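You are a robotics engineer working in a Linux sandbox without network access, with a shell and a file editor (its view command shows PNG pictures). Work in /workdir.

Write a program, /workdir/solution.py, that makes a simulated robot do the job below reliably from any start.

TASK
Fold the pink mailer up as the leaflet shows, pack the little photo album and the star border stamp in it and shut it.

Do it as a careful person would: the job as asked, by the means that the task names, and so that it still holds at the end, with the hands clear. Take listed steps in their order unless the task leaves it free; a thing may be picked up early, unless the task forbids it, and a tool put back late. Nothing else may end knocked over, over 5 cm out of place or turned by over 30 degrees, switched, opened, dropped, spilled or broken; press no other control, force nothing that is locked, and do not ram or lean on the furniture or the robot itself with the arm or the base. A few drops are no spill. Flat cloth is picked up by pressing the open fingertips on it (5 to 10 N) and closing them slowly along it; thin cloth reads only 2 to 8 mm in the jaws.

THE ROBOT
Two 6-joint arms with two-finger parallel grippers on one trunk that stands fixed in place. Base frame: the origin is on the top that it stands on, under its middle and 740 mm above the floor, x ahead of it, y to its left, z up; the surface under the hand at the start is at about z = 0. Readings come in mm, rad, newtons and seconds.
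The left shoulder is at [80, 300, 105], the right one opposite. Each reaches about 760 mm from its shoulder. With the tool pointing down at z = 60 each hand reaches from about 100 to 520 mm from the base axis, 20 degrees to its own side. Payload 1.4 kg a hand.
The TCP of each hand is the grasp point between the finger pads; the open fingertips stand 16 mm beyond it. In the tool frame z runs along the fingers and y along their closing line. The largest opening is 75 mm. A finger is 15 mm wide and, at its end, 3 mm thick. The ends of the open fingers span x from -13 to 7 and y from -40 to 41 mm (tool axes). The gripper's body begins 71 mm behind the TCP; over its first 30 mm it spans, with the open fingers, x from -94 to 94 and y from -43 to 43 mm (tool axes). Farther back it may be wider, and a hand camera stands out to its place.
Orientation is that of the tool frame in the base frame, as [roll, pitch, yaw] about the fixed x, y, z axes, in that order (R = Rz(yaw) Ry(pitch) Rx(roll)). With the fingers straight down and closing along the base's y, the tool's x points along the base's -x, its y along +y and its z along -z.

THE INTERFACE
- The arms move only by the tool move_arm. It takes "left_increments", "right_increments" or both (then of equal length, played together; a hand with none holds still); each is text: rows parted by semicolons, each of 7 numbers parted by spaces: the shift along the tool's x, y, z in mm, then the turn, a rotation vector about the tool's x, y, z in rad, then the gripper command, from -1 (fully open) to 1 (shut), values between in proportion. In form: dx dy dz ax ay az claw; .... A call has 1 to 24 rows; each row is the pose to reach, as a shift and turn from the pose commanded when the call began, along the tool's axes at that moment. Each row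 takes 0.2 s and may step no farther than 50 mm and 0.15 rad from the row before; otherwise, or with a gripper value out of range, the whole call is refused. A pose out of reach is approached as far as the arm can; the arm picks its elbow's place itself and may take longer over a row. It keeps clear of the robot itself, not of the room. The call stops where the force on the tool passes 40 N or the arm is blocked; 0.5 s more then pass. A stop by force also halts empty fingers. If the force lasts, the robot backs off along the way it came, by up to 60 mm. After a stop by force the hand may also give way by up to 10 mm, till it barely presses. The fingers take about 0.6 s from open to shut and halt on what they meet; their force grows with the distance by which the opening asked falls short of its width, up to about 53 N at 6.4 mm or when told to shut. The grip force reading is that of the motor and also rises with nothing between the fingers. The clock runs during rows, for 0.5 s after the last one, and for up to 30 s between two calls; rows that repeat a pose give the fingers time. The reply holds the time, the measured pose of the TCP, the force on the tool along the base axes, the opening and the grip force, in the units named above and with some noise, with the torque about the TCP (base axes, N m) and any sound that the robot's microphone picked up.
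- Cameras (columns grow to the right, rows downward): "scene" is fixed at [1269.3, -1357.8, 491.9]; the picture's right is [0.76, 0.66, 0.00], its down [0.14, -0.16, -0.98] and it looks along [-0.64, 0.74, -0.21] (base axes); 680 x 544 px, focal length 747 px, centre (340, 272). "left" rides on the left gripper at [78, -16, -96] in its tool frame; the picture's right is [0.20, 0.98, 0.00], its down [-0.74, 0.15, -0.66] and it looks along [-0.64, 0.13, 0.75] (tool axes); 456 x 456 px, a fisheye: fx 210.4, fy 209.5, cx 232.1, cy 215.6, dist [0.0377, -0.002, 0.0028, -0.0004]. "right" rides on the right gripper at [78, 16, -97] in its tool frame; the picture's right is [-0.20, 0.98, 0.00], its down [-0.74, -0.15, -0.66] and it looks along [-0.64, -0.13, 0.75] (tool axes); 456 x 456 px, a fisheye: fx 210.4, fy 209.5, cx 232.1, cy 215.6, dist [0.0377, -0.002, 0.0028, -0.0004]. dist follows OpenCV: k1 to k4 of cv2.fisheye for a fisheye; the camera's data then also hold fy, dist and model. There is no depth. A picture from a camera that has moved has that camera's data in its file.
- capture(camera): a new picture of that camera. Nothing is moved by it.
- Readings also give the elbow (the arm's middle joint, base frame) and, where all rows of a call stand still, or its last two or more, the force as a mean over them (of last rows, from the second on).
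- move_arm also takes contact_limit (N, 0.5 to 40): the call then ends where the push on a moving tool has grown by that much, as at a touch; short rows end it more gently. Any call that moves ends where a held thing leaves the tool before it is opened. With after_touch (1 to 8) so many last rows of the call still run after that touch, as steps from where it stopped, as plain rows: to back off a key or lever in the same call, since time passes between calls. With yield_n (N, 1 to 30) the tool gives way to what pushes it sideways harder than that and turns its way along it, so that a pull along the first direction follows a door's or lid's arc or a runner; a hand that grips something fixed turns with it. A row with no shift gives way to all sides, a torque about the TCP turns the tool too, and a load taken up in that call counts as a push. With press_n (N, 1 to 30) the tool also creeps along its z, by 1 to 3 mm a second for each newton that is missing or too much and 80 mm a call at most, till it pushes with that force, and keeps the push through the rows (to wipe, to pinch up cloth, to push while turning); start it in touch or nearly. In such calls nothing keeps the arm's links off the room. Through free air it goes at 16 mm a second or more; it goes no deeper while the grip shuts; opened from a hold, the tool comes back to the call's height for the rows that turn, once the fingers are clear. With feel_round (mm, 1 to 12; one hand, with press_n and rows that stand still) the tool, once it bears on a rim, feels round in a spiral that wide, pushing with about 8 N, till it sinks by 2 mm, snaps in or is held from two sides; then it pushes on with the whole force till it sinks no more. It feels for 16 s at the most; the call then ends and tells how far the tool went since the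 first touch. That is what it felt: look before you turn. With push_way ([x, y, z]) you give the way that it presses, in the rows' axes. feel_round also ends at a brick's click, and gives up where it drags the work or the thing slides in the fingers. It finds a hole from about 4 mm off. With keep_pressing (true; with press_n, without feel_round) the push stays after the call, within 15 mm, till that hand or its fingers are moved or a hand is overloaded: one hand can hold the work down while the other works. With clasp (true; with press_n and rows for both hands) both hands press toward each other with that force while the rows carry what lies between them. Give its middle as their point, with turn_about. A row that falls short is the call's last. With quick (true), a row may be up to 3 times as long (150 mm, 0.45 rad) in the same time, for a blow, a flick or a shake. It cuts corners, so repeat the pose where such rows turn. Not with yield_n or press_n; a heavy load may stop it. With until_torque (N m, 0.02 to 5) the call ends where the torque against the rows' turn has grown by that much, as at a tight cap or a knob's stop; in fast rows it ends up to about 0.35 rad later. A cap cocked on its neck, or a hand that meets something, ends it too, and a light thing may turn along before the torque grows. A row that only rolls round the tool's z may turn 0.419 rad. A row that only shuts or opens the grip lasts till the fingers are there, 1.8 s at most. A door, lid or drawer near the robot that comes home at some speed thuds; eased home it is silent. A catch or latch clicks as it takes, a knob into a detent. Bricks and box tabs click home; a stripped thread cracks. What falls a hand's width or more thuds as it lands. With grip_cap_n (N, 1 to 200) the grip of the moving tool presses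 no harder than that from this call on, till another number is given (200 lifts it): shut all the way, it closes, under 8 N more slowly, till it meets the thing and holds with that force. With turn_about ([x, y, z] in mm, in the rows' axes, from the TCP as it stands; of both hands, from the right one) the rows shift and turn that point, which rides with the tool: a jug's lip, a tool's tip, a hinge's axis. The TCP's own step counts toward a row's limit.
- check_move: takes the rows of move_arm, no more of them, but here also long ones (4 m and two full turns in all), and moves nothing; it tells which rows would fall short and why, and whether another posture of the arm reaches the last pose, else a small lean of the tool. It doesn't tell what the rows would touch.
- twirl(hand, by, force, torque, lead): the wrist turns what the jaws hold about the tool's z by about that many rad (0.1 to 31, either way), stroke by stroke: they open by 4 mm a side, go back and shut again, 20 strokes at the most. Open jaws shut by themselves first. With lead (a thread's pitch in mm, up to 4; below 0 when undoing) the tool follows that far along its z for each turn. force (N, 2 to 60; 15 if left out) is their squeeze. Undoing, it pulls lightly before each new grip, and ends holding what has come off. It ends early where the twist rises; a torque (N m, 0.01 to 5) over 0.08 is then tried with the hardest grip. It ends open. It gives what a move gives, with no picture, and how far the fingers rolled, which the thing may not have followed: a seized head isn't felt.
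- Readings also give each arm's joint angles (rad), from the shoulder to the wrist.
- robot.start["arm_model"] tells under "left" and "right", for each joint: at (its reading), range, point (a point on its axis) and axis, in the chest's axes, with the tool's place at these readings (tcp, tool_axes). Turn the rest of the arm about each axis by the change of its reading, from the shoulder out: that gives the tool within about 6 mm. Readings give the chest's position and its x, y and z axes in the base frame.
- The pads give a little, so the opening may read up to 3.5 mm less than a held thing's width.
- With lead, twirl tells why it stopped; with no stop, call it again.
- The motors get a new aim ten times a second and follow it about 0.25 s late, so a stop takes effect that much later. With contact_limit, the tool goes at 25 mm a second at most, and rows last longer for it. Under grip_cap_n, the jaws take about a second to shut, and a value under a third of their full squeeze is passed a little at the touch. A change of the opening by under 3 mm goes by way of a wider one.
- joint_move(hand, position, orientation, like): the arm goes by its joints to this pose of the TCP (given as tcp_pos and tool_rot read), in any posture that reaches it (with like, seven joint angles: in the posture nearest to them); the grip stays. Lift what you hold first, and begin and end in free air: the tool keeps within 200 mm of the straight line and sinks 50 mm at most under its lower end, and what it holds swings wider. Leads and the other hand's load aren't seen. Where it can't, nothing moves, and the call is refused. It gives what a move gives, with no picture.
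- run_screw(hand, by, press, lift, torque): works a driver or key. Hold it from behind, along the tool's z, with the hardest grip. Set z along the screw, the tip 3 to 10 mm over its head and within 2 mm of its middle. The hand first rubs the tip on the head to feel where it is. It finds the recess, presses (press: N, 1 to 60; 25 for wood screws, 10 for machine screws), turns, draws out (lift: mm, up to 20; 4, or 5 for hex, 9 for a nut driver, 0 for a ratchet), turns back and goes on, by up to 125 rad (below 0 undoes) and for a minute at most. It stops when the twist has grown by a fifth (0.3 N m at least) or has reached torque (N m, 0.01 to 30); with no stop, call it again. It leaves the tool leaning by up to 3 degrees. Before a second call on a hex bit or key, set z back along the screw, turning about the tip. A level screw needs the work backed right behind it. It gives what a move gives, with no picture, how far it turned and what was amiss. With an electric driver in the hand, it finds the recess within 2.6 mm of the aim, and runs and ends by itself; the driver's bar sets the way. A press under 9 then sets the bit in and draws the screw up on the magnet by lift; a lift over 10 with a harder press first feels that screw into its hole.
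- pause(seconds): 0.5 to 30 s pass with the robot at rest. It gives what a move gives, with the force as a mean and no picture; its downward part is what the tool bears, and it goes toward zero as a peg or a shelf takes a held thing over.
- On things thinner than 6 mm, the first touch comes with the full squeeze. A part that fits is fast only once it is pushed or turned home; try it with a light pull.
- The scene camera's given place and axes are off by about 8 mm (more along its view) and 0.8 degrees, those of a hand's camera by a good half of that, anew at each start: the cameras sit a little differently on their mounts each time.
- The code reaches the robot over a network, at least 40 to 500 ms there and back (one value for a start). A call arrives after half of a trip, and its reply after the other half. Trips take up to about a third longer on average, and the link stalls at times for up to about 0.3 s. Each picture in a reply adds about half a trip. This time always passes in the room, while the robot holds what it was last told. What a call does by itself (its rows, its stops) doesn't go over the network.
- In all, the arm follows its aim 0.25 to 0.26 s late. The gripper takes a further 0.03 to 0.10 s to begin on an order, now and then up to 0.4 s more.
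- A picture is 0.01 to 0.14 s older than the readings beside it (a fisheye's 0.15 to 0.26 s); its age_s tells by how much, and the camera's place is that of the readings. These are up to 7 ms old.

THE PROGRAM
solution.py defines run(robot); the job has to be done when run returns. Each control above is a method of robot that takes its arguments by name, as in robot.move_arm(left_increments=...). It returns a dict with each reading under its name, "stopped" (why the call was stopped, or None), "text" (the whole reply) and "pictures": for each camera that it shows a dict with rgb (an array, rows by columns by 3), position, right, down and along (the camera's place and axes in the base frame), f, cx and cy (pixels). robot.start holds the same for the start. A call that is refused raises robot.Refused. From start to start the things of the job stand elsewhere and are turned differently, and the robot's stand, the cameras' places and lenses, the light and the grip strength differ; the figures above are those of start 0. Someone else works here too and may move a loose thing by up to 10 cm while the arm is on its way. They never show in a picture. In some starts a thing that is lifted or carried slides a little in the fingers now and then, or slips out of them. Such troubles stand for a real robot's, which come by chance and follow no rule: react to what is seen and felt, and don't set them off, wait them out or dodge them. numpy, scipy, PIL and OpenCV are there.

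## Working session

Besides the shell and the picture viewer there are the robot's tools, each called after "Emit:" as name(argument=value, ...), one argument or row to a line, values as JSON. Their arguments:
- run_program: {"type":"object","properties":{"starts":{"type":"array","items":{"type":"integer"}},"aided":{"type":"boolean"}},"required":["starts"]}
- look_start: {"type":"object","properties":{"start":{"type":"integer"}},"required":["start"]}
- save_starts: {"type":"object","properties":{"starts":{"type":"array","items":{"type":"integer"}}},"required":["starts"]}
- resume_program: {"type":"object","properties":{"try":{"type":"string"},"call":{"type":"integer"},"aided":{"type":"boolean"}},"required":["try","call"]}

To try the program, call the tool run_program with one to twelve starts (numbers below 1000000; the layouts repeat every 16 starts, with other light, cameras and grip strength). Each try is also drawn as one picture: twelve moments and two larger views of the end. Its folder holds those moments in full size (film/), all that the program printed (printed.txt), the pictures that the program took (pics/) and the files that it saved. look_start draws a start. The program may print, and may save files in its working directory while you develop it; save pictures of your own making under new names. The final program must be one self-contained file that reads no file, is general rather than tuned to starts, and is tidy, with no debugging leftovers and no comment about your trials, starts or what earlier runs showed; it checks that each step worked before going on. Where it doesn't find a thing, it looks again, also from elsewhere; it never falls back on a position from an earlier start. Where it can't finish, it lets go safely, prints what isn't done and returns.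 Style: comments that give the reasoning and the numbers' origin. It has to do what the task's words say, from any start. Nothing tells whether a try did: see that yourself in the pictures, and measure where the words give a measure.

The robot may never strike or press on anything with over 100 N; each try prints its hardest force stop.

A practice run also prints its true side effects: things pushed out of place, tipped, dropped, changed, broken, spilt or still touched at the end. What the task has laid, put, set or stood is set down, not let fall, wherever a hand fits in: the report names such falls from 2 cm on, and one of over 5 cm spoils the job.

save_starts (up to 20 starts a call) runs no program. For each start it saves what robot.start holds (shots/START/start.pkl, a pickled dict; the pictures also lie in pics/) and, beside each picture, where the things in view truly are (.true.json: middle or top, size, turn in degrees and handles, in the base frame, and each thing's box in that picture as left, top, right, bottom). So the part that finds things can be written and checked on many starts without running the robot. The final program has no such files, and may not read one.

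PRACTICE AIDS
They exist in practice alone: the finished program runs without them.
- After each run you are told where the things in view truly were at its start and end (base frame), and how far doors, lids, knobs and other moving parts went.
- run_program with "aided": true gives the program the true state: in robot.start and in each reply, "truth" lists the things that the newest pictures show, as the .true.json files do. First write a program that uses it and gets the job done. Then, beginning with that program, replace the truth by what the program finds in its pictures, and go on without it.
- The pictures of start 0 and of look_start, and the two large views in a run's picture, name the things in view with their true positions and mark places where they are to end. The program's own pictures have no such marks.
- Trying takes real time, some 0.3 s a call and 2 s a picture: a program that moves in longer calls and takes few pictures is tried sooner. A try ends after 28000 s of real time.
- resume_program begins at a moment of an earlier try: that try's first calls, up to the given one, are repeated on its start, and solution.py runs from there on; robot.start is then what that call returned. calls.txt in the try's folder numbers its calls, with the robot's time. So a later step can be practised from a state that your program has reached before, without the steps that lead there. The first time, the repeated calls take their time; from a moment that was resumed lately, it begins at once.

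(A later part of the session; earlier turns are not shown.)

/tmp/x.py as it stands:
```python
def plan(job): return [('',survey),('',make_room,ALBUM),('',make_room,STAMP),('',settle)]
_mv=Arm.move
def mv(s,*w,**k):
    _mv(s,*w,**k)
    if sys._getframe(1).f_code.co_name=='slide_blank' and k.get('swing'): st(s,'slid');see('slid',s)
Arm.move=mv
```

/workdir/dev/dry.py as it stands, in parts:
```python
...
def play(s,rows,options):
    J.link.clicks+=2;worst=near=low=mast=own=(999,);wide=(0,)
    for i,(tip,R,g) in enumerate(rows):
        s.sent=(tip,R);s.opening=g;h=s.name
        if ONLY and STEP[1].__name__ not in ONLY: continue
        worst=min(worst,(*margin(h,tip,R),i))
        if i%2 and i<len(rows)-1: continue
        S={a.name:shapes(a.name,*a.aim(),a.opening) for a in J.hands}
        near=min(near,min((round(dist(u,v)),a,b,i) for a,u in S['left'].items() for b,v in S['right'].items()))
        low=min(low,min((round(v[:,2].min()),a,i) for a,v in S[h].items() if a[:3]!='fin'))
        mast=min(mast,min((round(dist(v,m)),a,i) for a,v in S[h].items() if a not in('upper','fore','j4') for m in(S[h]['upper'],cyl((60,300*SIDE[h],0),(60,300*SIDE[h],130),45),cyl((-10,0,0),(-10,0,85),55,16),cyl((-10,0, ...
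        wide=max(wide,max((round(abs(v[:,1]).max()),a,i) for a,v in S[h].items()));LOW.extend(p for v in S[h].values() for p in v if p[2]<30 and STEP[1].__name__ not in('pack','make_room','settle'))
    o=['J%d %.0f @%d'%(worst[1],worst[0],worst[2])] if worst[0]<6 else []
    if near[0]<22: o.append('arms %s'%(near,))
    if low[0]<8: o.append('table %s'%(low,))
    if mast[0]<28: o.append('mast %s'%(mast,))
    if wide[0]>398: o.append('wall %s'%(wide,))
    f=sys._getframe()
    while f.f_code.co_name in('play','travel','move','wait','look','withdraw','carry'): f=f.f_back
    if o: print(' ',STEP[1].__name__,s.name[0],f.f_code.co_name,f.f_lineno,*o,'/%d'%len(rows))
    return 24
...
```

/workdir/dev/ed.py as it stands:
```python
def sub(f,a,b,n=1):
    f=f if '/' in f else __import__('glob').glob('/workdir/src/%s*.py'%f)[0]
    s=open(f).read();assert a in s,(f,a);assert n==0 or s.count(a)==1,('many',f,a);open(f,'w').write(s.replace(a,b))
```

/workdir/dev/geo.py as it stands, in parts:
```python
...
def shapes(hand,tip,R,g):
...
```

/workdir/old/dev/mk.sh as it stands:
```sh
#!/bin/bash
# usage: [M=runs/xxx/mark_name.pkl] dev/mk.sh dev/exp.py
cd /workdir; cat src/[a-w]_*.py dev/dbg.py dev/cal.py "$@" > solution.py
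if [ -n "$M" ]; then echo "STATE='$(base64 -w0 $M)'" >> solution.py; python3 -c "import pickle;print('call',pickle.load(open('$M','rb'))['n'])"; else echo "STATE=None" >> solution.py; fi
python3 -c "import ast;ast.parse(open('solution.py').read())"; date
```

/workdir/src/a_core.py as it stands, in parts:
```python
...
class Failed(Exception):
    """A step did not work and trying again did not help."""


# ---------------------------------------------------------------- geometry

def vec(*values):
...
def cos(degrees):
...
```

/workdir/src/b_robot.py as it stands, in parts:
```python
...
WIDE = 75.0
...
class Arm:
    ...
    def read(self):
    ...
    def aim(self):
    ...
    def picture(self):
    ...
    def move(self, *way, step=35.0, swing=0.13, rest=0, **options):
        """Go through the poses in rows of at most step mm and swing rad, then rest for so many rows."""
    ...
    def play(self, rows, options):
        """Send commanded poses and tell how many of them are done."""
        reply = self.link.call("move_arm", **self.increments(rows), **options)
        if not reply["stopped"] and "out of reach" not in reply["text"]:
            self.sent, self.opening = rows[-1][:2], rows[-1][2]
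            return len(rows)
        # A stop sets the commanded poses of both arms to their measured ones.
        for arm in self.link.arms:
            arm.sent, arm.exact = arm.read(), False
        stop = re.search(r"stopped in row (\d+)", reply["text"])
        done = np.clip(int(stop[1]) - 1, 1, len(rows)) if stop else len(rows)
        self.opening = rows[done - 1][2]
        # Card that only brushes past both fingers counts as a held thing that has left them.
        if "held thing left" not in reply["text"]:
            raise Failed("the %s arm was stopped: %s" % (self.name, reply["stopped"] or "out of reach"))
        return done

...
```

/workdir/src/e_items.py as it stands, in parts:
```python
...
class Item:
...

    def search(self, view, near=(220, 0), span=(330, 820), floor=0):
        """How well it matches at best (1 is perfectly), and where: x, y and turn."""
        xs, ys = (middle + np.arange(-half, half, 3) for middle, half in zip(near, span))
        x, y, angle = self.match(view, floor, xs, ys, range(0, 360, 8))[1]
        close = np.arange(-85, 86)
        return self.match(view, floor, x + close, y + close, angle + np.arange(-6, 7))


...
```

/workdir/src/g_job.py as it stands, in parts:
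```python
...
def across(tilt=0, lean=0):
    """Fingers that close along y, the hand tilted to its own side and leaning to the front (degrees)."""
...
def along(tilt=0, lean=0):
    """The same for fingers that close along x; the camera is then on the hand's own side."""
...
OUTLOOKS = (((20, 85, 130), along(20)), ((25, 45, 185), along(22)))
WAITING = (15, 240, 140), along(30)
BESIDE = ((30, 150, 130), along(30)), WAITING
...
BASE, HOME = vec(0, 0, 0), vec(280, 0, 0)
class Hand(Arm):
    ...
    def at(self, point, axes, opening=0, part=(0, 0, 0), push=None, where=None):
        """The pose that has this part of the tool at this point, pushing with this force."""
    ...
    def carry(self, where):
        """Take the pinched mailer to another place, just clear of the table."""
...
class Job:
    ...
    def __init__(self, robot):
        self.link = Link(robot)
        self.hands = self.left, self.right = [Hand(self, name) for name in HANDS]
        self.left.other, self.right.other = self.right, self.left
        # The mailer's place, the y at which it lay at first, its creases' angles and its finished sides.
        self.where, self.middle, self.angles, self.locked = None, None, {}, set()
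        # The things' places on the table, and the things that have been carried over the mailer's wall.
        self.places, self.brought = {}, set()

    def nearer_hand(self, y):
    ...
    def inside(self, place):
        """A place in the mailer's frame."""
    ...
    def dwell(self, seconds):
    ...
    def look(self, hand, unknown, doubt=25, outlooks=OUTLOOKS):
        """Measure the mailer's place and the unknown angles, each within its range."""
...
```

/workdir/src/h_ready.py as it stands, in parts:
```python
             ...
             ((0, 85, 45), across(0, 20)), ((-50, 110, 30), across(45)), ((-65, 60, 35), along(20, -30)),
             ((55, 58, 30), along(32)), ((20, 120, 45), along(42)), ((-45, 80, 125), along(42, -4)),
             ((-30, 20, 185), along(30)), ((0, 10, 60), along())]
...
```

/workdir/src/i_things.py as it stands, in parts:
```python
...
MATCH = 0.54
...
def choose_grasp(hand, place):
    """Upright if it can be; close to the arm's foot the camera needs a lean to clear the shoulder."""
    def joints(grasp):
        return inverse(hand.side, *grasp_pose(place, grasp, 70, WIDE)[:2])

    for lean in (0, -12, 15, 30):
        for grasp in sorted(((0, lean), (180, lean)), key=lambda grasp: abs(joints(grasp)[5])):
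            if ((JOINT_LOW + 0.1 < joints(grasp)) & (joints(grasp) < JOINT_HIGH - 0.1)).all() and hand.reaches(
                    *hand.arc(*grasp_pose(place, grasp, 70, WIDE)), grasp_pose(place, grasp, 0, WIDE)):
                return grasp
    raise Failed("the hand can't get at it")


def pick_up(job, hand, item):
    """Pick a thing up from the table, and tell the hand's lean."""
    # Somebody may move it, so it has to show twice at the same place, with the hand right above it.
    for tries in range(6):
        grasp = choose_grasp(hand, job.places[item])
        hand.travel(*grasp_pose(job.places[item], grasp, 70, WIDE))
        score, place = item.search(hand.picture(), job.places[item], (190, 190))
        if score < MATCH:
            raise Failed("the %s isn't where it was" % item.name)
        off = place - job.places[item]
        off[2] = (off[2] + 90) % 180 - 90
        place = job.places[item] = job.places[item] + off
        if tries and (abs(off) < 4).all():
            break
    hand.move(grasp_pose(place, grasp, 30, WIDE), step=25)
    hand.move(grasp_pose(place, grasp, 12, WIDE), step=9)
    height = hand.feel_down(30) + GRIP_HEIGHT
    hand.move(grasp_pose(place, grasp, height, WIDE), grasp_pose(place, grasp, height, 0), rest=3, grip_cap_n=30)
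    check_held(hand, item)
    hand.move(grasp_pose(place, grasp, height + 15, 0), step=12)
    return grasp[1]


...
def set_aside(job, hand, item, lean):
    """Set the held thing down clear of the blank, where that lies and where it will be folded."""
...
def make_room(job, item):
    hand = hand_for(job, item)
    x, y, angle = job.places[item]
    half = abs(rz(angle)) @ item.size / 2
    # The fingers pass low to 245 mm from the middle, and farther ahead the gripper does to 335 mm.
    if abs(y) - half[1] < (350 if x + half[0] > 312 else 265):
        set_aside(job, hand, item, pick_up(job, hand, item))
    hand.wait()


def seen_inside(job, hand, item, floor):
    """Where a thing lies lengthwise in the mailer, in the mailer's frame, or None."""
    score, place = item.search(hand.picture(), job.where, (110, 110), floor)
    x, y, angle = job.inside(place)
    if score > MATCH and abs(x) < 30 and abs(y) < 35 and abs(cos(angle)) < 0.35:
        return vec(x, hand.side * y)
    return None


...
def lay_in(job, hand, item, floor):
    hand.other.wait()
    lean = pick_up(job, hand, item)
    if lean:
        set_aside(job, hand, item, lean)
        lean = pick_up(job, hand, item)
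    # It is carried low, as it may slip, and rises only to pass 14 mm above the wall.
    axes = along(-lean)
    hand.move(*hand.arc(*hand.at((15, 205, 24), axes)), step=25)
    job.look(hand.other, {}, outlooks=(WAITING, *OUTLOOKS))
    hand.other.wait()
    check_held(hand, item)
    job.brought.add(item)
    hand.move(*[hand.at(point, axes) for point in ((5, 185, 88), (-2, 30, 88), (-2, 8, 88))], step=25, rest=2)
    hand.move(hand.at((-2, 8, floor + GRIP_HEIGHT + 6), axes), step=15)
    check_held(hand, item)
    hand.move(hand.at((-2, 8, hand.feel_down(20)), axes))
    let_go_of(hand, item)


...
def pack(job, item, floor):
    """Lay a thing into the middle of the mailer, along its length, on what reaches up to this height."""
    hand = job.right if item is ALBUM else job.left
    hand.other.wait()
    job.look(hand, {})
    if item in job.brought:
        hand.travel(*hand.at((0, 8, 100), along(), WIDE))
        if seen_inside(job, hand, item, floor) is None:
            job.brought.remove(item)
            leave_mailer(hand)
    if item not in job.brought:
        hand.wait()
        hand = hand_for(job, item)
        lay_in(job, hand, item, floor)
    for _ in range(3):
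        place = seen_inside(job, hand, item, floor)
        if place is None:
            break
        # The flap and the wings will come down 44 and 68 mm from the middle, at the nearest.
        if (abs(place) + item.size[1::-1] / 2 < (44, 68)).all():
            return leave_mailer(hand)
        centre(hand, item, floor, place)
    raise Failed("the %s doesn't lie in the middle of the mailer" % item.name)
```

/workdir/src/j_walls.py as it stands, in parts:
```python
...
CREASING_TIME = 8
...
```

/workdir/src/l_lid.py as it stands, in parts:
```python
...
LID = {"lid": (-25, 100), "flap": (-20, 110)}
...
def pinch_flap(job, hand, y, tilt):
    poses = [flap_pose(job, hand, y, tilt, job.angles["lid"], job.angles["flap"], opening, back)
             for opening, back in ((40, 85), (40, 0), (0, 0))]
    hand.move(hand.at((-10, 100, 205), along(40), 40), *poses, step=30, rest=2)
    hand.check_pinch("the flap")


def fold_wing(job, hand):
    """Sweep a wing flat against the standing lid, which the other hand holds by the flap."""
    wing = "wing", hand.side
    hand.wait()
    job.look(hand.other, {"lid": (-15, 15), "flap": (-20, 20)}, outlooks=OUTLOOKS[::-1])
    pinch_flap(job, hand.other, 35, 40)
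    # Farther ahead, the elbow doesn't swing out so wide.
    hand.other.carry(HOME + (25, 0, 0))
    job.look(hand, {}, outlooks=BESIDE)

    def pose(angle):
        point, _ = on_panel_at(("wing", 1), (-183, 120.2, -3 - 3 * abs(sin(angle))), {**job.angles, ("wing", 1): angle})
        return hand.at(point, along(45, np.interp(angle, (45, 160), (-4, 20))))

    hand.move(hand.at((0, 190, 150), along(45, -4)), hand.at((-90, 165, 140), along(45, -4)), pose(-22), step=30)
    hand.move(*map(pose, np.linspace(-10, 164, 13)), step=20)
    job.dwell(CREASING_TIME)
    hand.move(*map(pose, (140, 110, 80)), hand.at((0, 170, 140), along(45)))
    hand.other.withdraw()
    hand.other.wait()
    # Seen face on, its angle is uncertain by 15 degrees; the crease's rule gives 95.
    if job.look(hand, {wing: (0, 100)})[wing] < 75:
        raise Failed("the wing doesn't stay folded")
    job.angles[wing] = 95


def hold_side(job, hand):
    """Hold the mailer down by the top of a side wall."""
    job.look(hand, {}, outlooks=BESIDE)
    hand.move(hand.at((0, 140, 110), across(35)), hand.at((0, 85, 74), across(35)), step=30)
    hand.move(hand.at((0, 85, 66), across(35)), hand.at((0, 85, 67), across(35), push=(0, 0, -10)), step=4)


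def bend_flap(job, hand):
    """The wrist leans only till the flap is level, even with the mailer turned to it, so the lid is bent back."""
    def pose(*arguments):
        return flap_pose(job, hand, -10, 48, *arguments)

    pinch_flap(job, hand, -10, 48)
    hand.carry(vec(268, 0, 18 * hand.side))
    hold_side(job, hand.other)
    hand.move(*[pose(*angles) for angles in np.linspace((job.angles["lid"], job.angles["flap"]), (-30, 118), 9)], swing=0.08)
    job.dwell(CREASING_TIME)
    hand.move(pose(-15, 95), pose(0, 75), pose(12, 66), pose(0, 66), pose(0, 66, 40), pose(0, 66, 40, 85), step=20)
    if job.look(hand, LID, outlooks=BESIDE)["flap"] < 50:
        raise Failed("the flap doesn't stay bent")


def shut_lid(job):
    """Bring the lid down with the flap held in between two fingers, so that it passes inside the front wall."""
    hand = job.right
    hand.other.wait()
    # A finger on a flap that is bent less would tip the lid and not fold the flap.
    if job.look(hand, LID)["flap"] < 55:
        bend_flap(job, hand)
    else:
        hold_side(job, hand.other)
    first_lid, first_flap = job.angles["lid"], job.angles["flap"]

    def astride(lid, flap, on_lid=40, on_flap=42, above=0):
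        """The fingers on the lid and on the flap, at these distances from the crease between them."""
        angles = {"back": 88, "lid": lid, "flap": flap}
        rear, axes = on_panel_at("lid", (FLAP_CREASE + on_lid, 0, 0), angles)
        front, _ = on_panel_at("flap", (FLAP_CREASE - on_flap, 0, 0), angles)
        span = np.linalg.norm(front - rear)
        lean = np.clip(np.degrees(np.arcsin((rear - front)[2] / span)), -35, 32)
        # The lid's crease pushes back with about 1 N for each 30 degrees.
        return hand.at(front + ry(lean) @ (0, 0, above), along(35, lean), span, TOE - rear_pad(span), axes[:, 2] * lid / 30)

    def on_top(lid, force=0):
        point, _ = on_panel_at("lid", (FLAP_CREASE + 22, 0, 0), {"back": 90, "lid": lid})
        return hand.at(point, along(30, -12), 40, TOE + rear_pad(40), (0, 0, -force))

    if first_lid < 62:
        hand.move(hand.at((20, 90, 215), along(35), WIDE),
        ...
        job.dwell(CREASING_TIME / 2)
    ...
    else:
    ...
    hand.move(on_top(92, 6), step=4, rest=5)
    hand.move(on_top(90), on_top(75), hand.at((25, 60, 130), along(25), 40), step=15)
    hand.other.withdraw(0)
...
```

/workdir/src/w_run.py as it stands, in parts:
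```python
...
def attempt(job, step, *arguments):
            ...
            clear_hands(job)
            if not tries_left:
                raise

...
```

```bash
cd /workdir && python3 - <<'E'
exec(open('dev/ed.py').read())
sub('e','''    def search(self, view, near=(220, 0), span=(330, 820), floor=0):''','''    def search(self, view, near=(220, 0), span=(330, 820), floor=0, angles=range(0, 360, 8)):''')
sub('e','xs, ys, range(0, 360, 8))[1]','xs, ys, angles)[1]')
sub('i','''    """Pick a thing up from the table, and tell the hand's lean."""''','''    """Pick a thing up from the table, and tell the grasp."""''')
sub('i','''        off = place - job.places[item]
        off[2] = (off[2] + 90) % 180 - 90
        place = job.places[item] = job.places[item] + off
        if tries and (abs(off) < 4).all():
            break
''','''        half_turns = 180 * round((place[2] - job.places[item][2]) / 180)
        off, job.places[item] = place - job.places[item] - (0, 0, half_turns), place
        grasp = grasp[0] - half_turns, grasp[1]
        if tries and (abs(off) < 4).all():
            break
''')
sub('i','''    return grasp[1]
''','''    return grasp
''')
sub('i','set_aside(job, hand, item, pick_up(job, hand, item))','set_aside(job, hand, item, pick_up(job, hand, item)[1])')
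sub('i','''    lean = pick_up(job, hand, item)
    if lean:
        set_aside(job, hand, item, lean)
        lean = pick_up(job, hand, item)
''','''    half_turn, lean = pick_up(job, hand, item)
    if lean:
        set_aside(job, hand, item, lean)
        half_turn, lean = pick_up(job, hand, item)
''')
sub('i','job.brought.add(item)','job.brought[item] = half_turn - 90 * hand.side')
sub('i','job.brought.remove(item)','del job.brought[item]')
sub('i','''    score, place = item.search(hand.picture(), job.where, (110, 110), floor)
    x, y, angle = job.inside(place)
    if score > MATCH and abs(x) < 30 and abs(y) < 35 and abs(cos(angle)) < 0.35:
        return vec(x, hand.side * y)
    return None
''','''    # A shadow looks like the album's dark spine, so only the way round that it was put in is tried.
    angles = job.where[2] + job.brought[item] + np.arange(-16, 17, 8)
    score, place = item.search(hand.picture(), job.where, (110, 110), floor, angles)
    x, y, _ = job.inside(place)
    return vec(x, hand.side * y) if score > MATCH and abs(x) < 30 and abs(y) < 35 else None
''')
sub('g','''        # The things' places on the table, and the things that have been carried over the mailer's wall.
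        self.places, self.brought = {}, set()
''','''        # The things' places on the table, and the turn of those that have been carried over the mailer's wall.
        self.places, self.brought = {}, {}
''')
sub('dev/dry.py',"if wide[0]>398:","if wide[0]>(float(os.environ.get('W',398)) if s.side>0 else 500):")
sub('dev/dry.py',"S={a.name:shapes(a.name,*a.aim(),a.opening)","S={a.name:shapes(a.name,a.aim()[0]+(float(os.environ.get('DX',0)),0,0),a.aim()[1],a.opening)")
E
grep -n "def shapes" -A16 dev/geo.py | cut -c1-190; W=360 DX=-17 python3 dev/dry.py -160 -10 survey settle lift_front start_back crease_back fold_ears fold_side fold_wing shut_lid | grep wall
```

```text
9:def shapes(hand,tip,R,g):
10-    s=SIDE[hand];S={}
11-    for k in(1,-1):
12-        f=np.vstack([box((-6,7),(0,2.5),[0]),box((-34,7),(0,8),[-28]),box((-55,7),(0,17),[-51]),box((-55,7),(0,22),[-64])])
13-        S['fin%+d'%k]=(f+(0,g/2,0))*(1,k,1)
14-        S['arm%+d'%k]=(np.vstack([box((-55,0),(0,10),[-51]),box((-97,0),(0,10),[-64])])+(0,g/2,0))*(1,k,1)
15-    S['body']=box((-94,7),(-45,45),(-68,-94));S['plug']=box((-94,-70),(-15,15),(-90,-118))
16-    S['motor']=cyl((-44,0,-90),(-44,0,-200),30)
17-    S['j5']=cyl((-44,0,-182),(-44,0,-183),32)
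18-    S['stalk']=cyl((-15,0,-122),(78,-16*s,-117),5)
19-    S['cam']=box((70,98),(-16*s-14,-16*s+12),(-105,-133))
20-    S={k:v@R.T+tip for k,v in S.items()}
21-    q=inverse(s,tip,R);pl=turn([0,0,-s*q[0]]);sl=vec(q[1],q[1]+q[2]-FOREARM_BEND,q[1]+q[2]+q[3]);P=[ARM_FOOT*(1,s,1)+pl@vec(20,0,105)]
22-    for l,a in zip((UPPER_ARM,FOREARM,WRIST_LINK),sl): P.append(P[-1]+pl@vec(l*np.sin(a),0,l*np.cos(a)))
23-    out=pl@vec(-np.cos(sl[2]),0,np.sin(sl[2]))
24-    S['j5']=cyl(P[3]+30*out,P[3]+90*out,31)
25-    S['j4']=cyl(P[2]-35*pl[:,1],P[2]+35*pl[:,1],32)
  survey l measure_arms 28 wall (388, 'cam', 23) /24
  survey l measure_arms 28 wall (391, 'cam', 3) /4
  settle l measure_arms 31 wall (381, 'upper', 14) /20
  settle l measure_arms 31 wall (397, 'upper', 5) /6
  settle l measure_arms 31 wall (383, 'upper', 0) /6
  settle l measure_arms 28 wall (391, 'cam', 9) /10
  start_back l start_back 77 wall (391, 'cam', 8) /9
  start_back l start_back 99 arms (20, 'j5', 'body', 0) wall (381, 'upper', 4) /10
  start_back l start_back 101 wall (391, 'cam', 4) /5
  crease_back l crease_back 132 wall (370, 'cam', 0) /8
  crease_back r nudge_back 123 mast (20, 'cam', 8) wall (506, 'upper', 10) /18
  crease_back l crease_back 151 wall (384, 'cam', 4) /5
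  crease_back l crease_back 152 wall (391, 'cam', 5) /6
  fold_ears l pinch_front 48 wall (370, 'cam', 0) /8
  fold_side l fold_side 124 wall (391, 'cam', 8) /9
  fold_ears l fold_ears 46 wall (391, 'cam', 4) /5
  fold_side l lift_side 61 wall (388, 'j5', 15) /16
  fold_side l lift_side 65 wall (393, 'j5', 2) /3
  fold_side l lift_side 67 wall (388, 'j5', 0) /21
  fold_side l lift_side 69 wall (392, 'cam', 14) /18
  fold_side l fold_side 111 wall (391, 'cam', 6) /7
  fold_side l fold_side 112 wall (390, 'cam', 0) /16
  fold_side l fold_side 113 wall (385, 'j5', 0) /10
  fold_side l fold_side 122 J4 5 @0 wall (391, 'cam', 23) /24
  fold_wing l pinch_flap 23 wall (394, 'upper', 6) /13
  fold_wing l fold_wing 34 wall (389, 'upper', 0) /4
  fold_wing l fold_wing 45 wall (378, 'upper', 4) /6
  fold_wing l fold_wing 46 wall (391, 'cam', 9) /10
  fold_wing l fold_wing 35 wall (371, 'cam', 0) /6
  fold_wing l fold_wing 41 wall (406, 'upper', 8) /9
  fold_wing l fold_wing 42 wall (398, 'upper', 0) /13
  shut_lid l shut_lid 78 wall (391, 'cam', 6) /7
  shut_lid l hold_side 55 wall (369, 'cam', 0) /6
  shut_lid l shut_lid 113 wall (391, 'cam', 17) /18
```

```bash
cd /workdir && python3 - <<'E'
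exec(open('dev/ed.py').read())
sub('g','WAITING = (15, 240, 140), along(30)','WAITING = (20, 228, 140), along(30)')
sub('h','((-45, 80, 125), along(42, -4))','((-25, 65, 125), along(42, -4))')
sub('l','''    # Farther ahead, the elbow doesn't swing out so wide.
    hand.other.carry(HOME + (25, 0, 0))''','''    # Farther from the arm's foot, the elbow doesn't swing out so wide.
    hand.other.carry(HOME + (35, -30 * hand.side, 0))''')
sub('l','pinch_flap(job, hand.other, 35, 40)','pinch_flap(job, hand.other, 28, 38)')
sub('l','((40, 85), (40, 0), (0, 0))','((40, 70), (40, 0), (0, 0))')
sub('l','hand.at((-10, 100, 205), along(40), 40)','hand.at((0, 85, 215), along(40), 40)')
sub('l','''    hand.move(hand.at((0, 140, 110), across(35)), hand.at((0, 85, 74), across(35)), step=30)
    hand.move(hand.at((0, 85, 66), across(35)), hand.at((0, 85, 67), across(35), push=(0, 0, -10)), step=4)''',
'''    hand.move(hand.at((25, 140, 110), across(35)), hand.at((25, 85, 74), across(35)), step=30)
    hand.move(hand.at((25, 85, 66), across(35)), hand.at((25, 85, 67), across(35), push=(0, 0, -12)), step=4)''')
sub('l','''    hand.move(*[pose(*angles) for angles in np.linspace((job.angles["lid"], job.angles["flap"]), (-30, 118), 9)], swing=0.08)
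    job.dwell(CREASING_TIME)
    hand.move(pose(-15, 95), pose(0, 75), pose(12, 66), pose(0, 66), pose(0, 66, 40), pose(0, 66, 40, 85), step=20)
    if job.look(hand, LID, outlooks=BESIDE)["flap"] < 50:''','''    way = np.linspace((job.angles["lid"], job.angles["flap"]), (-26, 114), 9)
    hand.move(*[pose(lid, flap) for lid, flap in way], swing=0.08)
    job.dwell(CREASING_TIME)
    hand.move(pose(-15, 95), pose(0, 75), pose(12, 64), pose(0, 64), pose(0, 64, 40), pose(0, 64, 40, 85), step=20)
    if job.look(hand, {"lid": (-15, 15), "flap": (0, 75)}, outlooks=OUTLOOKS[::-1])["flap"] < 45:''')
sub('l','''    if job.look(hand, LID)["flap"] < 55:''','''    if job.look(hand, LID, outlooks=OUTLOOKS[::-1])["flap"] < 55:''')
sub('l','''    first_lid, first_flap = job.angles["lid"], job.angles["flap"]
''','''    first = job.angles["lid"] + job.angles["back"] - 88
''')
s=open('src/l_lid.py').read()
a=s.index('    if first_lid < 62');b=s.index('    hand.move(on_top(90), on_top(75)')
s=s[:a]+'''    if first < 62:
        hand.move(hand.at((10, 60, 220), along(35), WIDE), astride(first, 58, 33, 45, 40), astride(first, 58, 33, 45, 3),
                  step=30)
        # At 116 degrees the flap clears the wall by 12 mm. Folded farther, it would lose the spring
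        # with which it presses on the wall and keeps the lid shut.
        hand.move(*[astride(first, flap, 35, 44) for flap in (65, 80, 95, 110, 120)],
                  *[astride(lid, 116) for lid in np.linspace(first, 58, 7)], step=12)
        hand.move(astride(66, 111, 40, 38), astride(74, 103, 34, 25), astride(79, 96, 32, 16), step=8)
    else:
        hand.move(hand.at((25, 30, 150), along(25), 40), on_top(first - 10))
    hand.move(on_top(82, 3), on_top(90, 3), on_top(92, 6), step=6)
    job.dwell(1.5 * CREASING_TIME)
'''+s[b:]
open('src/l_lid.py','w').write(s)
sub('a','''# ---------------------------------------------------------------- geometry''','''class Blocked(Failed):
    """An arm has met the room. Another try would only meet it again."""


# ---------------------------------------------------------------- geometry''')
sub('a','A step did not work and trying again did not help.','A step did not work.')
sub('b','''            raise Failed("the %s arm was stopped: %s" % (self.name, reply["stopped"] or "out of reach"))''','''            failure = Blocked if "on something outside" in reply["text"] else Failed
            raise failure("a move was cut short (%s)" % (reply["stopped"] or "out of reach").split(";")[0])''')
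sub('w','if not tries_left:','if not tries_left or isinstance(failure, Blocked):')
E
W=372 DX=-17 python3 dev/dry.py -160 -10 settle  fold_wing shut_lid | grep -v "wall (37[0-9], 'cam'"; echo;  python3 dev/dry.py -160 -10 | grep -v -E "latch|fold_side"
```

```text
== blank -160.0 -10.0
  settle r slide_blank 72 arms (16, 'body', 'j5', 4) /5
  settle l measure_arms 31 wall (381, 'upper', 14) /20
  settle l measure_arms 31 wall (381, 'upper', 5) /6
  fold_wing l pinch_flap 23 wall (387, 'upper', 6) /13
  fold_wing l fold_wing 34 wall (380, 'upper', 0) /6
  fold_wing l fold_wing 45 J4 5 @5 wall (374, 'upper', 2) /6
  fold_wing r fold_wing 31 J4 5 @2 /5
  fold_wing l fold_wing 41 wall (404, 'upper', 8) /9
  fold_wing l fold_wing 42 wall (397, 'upper', 0) /13
  fold_wing r fold_wing 45 J4 5 @5 /6
  fold_wing r fold_wing 46 J4 5 @0 /8
  shut_lid r shut_lid 81 J4 6 @4 /7

== blank -160.0 -10.0
  make_room r find 18 J4 3 @23 wall (605, 'j5', 23) /24
  make_room r find 18 J4 3 @0 wall (605, 'j5', 1) /2
  make_room r make_room 104 J4 3 @0 wall (596, 'j5', 0) /24
  make_room l find 18 J4 3 @15 /18
  make_room l pick_up 57 J4 4 @0 /13
  settle r slide_blank 72 arms (16, 'body', 'j5', 4) /5
  start_back l start_back 99 arms (19, 'j5', 'body', 0) /10
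  pack r pick_up 57 wall (608, 'j5', 12) /13
  pack r pick_up 66 wall (608, 'j5', 1) /2
  pack r pick_up 67 wall (608, 'j5', 1) /2
  pack r pick_up 69 wall (608, 'j5', 6) /7
  pack r pick_up 71 wall (608, 'j5', 1) /2
  pack r lay_in 129 wall (588, 'j5', 0) /19
  pack l let_go_of 83 J4 5 @5 /8
  fold_wing l fold_wing 45 J4 5 @5 /6
  fold_wing l fold_wing 46 J4 5 @0 /8
  fold_wing r fold_wing 31 J4 5 @2 /5
  fold_wing r fold_wing 45 J4 5 @5 /6
  fold_wing r fold_wing 46 J4 5 @0 /8
  shut_lid r shut_lid 81 J4 6 @4 /7
low: [(110, 0), (130, 0), (150, 0), (170, 0), (190, 123), (210, 155), (230, 125), (250, 116), (270, 280), (290, 284), (310, 226), (330, 260), (350, 253), (370, 280), (390, 284), (410, 80)]
```

```bash
cd /workdir && for p in "35, 0 \* hand.side, 0" "35, 25 \* hand.side, 0" "35, 10 \* hand.side, -10 \* hand.side" "25, 0 \* hand.side, -12 \* hand.side"; do sed -i "s/hand.other.carry(HOME + (.*))/hand.other.carry(HOME + ($p))/" src/l_lid.py; echo "$p"; W=360 DX=-17 python3 dev/dry.py -160 -10 fold_wing | grep -v "wall (3[67][0-9], 'cam'" | grep -v "^==" | cut -c13-; done
```

```text
35, 0 \* hand.side, 0
l pinch_flap 23 wall (387, 'upper', 6) /13
l fold_wing 34 wall (380, 'upper', 0) /5
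l fold_wing 45 wall (366, 'upper', 4) /6
r fold_wing 31 J4 6 @1 /4
l fold_wing 41 wall (398, 'upper', 8) /9
l fold_wing 42 wall (390, 'upper', 0) /13
35, 25 \* hand.side, 0
l pinch_flap 23 wall (387, 'upper', 6) /13
l fold_wing 34 wall (380, 'upper', 0) /5
r fold_wing 31 J4 6 @1 /4
l fold_wing 41 wall (386, 'upper', 8) /9
l fold_wing 42 wall (378, 'upper', 0) /13
35, 10 \* hand.side, -10 \* hand.side
l pinch_flap 23 wall (387, 'upper', 6) /13
l fold_wing 34 wall (380, 'upper', 0) /5
r fold_wing 41 J4 3 @2 /9
r fold_wing 44 J4 5 @5 /6
l fold_wing 45 wall (373, 'upper', 5) /6
r fold_wing 31 J4 1 @1 /4
r pinch_flap 23 J4 2 @2 /13
l fold_wing 44 J4 5 @5 /6
25, 0 \* hand.side, -12 \* hand.side
l pinch_flap 23 wall (387, 'upper', 6) /13
l fold_wing 34 wall (380, 'upper', 0) /6
r fold_wing 41 J4 3 @2 /9
r fold_wing 44 J4 5 @5 /6
l fold_wing 45 wall (384, 'upper', 5) /6
l fold_wing 46 wall (379, 'upper', 0) /9
r fold_wing 31 J4 1 @1 /4
r pinch_flap 23 J4 2 @2 /13
l fold_wing 41 J4 3 @2 wall (364, 'upper', 8) /9
l fold_wing 44 J4 5 @5 /6
```

```bash
cd /workdir && wc -l src/*.py && cat src/l_lid.py && cat dev/x.py && cat dev/mk.sh
```

```text
  109 src/a_core.py
  214 src/b_robot.py
  151 src/c_flat.py
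   39 src/d_box.py
   55 src/e_items.py
  177 src/f_fit.py
  109 src/g_job.py
   78 src/h_ready.py
  173 src/i_things.py
  154 src/j_walls.py
  127 src/k_sides.py
  121 src/l_lid.py
   64 src/w_run.py
 1571 total


# ---------------------------------------------------------------- the lid

FLAP_CREASE = -229.0
LID = {"lid": (-25, 100), "flap": (-20, 110)}


def on_panel_at(name, point, angles):
    """Where a point of the flat blank is, and how its panel is turned, at these angles."""
    axes, origin = panel_frames(angles)[name]
    return axes @ point + origin, axes


def flap_pose(job, hand, y, tilt, lid, flap, opening=0, back=0):
    point, axes = on_panel_at("flap", (FLAP_CREASE - 22, y, CARD / 2), {**job.angles, "lid": lid, "flap": flap})
    return hand.at(point, axes @ along(tilt, -90), opening, (0, 0, back))


def pinch_flap(job, hand, y, tilt):
    poses = [flap_pose(job, hand, y, tilt, job.angles["lid"], job.angles["flap"], opening, back)
             for opening, back in ((40, 70), (40, 0), (0, 0))]
    hand.move(hand.at((0, 85, 215), along(40), 40), *poses, step=30, rest=2)
    hand.check_pinch("the flap")


def fold_wing(job, hand):
    """Sweep a wing flat against the standing lid, which the other hand holds by the flap."""
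    wing = "wing", hand.side
    hand.wait()
    job.look(hand.other, {"lid": (-15, 15), "flap": (-20, 20)}, outlooks=OUTLOOKS[::-1])
    pinch_flap(job, hand.other, 28, 38)
    # Farther from the arm's foot, the elbow doesn't swing out so wide.
    hand.other.carry(HOME + (25, 0 * hand.side, -12 * hand.side))
    job.look(hand, {}, outlooks=BESIDE)

    def pose(angle):
        point, _ = on_panel_at(("wing", 1), (-183, 120.2, -3 - 3 * abs(sin(angle))), {**job.angles, ("wing", 1): angle})
        return hand.at(point, along(45, np.interp(angle, (45, 160), (-4, 20))))

    hand.move(hand.at((0, 190, 150), along(45, -4)), hand.at((-90, 165, 140), along(45, -4)), pose(-22), step=30)
    hand.move(*map(pose, np.linspace(-10, 164, 13)), step=20)
    job.dwell(CREASING_TIME)
    hand.move(*map(pose, (140, 110, 80)), hand.at((0, 170, 140), along(45)))
    hand.other.withdraw()
    hand.other.wait()
    # Seen face on, its angle is uncertain by 15 degrees; the crease's rule gives 95.
    if job.look(hand, {wing: (0, 100)})[wing] < 75:
        raise Failed("the wing doesn't stay folded")
    job.angles[wing] = 95


def hold_side(job, hand):
    """Hold the mailer down by the top of a side wall."""
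    job.look(hand, {}, outlooks=BESIDE)
    hand.move(hand.at((25, 140, 110), across(35)), hand.at((25, 85, 74), across(35)), step=30)
    hand.move(hand.at((25, 85, 66), across(35)), hand.at((25, 85, 67), across(35), push=(0, 0, -12)), step=4)


def bend_flap(job, hand):
    """The wrist leans only till the flap is level, even with the mailer turned to it, so the lid is bent back."""
    def pose(*arguments):
        return flap_pose(job, hand, -10, 48, *arguments)

    pinch_flap(job, hand, -10, 48)
    hand.carry(vec(268, 0, 18 * hand.side))
    hold_side(job, hand.other)
    way = np.linspace((job.angles["lid"], job.angles["flap"]), (-26, 114), 9)
    hand.move(*[pose(lid, flap) for lid, flap in way], swing=0.08)
    job.dwell(CREASING_TIME)
    hand.move(pose(-15, 95), pose(0, 75), pose(12, 64), pose(0, 64), pose(0, 64, 40), pose(0, 64, 40, 85), step=20)
    if job.look(hand, {"lid": (-15, 15), "flap": (0, 75)}, outlooks=OUTLOOKS[::-1])["flap"] < 45:
        raise Failed("the flap doesn't stay bent")


def shut_lid(job):
    """Bring the lid down with the flap held in between two fingers, so that it passes inside the front wall."""
    hand = job.right
    hand.other.wait()
    # A finger on a flap that is bent less would tip the lid and not fold the flap.
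    if job.look(hand, LID, outlooks=OUTLOOKS[::-1])["flap"] < 55:
        bend_flap(job, hand)
    else:
        hold_side(job, hand.other)
    first = job.angles["lid"] + job.angles["back"] - 88

    def astride(lid, flap, on_lid=40, on_flap=42, above=0):
        """The fingers on the lid and on the flap, at these distances from the crease between them."""
        angles = {"back": 88, "lid": lid, "flap": flap}
        rear, axes = on_panel_at("lid", (FLAP_CREASE + on_lid, 0, 0), angles)
        front, _ = on_panel_at("flap", (FLAP_CREASE - on_flap, 0, 0), angles)
        span = np.linalg.norm(front - rear)
        lean = np.clip(np.degrees(np.arcsin((rear - front)[2] / span)), -35, 32)
        # The lid's crease pushes back with about 1 N for each 30 degrees.
        return hand.at(front + ry(lean) @ (0, 0, above), along(35, lean), span, TOE - rear_pad(span), axes[:, 2] * lid / 30)

    def on_top(lid, force=0):
        point, _ = on_panel_at("lid", (FLAP_CREASE + 22, 0, 0), {"back": 90, "lid": lid})
        return hand.at(point, along(30, -12), 40, TOE + rear_pad(40), (0, 0, -force))

    if first < 62:
        hand.move(hand.at((10, 60, 220), along(35), WIDE), astride(first, 58, 33, 45, 40), astride(first, 58, 33, 45, 3),
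                  step=30)
        # At 116 degrees the flap clears the wall by 12 mm. Folded farther, it would lose the spring
        # with which it presses on the wall and keeps the lid shut.
        hand.move(*[astride(first, flap, 35, 44) for flap in (65, 80, 95, 110, 120)],
                  *[astride(lid, 116) for lid in np.linspace(first, 58, 7)], step=12)
        hand.move(astride(66, 111, 40, 38), astride(74, 103, 34, 25), astride(79, 96, 32, 16), step=8)
    else:
        hand.move(hand.at((25, 30, 150), along(25), 40), on_top(first - 10))
    hand.move(on_top(82, 3), on_top(90, 3), on_top(92, 6), step=6)
    job.dwell(1.5 * CREASING_TIME)
    hand.move(on_top(90), on_top(75), hand.at((25, 60, 130), along(25), 40), step=15)
    hand.other.withdraw(0)
    hand.other.wait()
    job.angles["back"] = 90
    angles = job.look(hand, LID)
    hand.wait()
    # A flap that is inside doesn't show, which reads as 60 degrees or more.
    if angles["lid"] < 83 or angles["flap"] < 50:
        raise Failed("the lid isn't shut")
D.trace=['shut_lid','bend_flap']
#!/bin/bash
# usage: [M=RUNNO_startN:k] [LAST=k] [RETRY=1] dev/mk.sh [extra files]
cd /workdir; cat src/[a-w]_*.py dev/dbg.py "$@" > solution.py
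if [ -n "$M" ]; then F=$(ls runs/${M%:*}*/mark_${M#*:}.pkl | head -1); echo "STATE='$(base64 -w0 $F)'" >> solution.py; python3 -c "import pickle;print('$F call',pickle.load(open('$F','rb'))['n'])"; else echo "STATE=None" >> solution.py; fi
echo "LAST=${LAST:-99};RETRY=${RETRY:-0}" >> solution.py
python3 -c "import ast;ast.parse(open('solution.py').read())"; date
```

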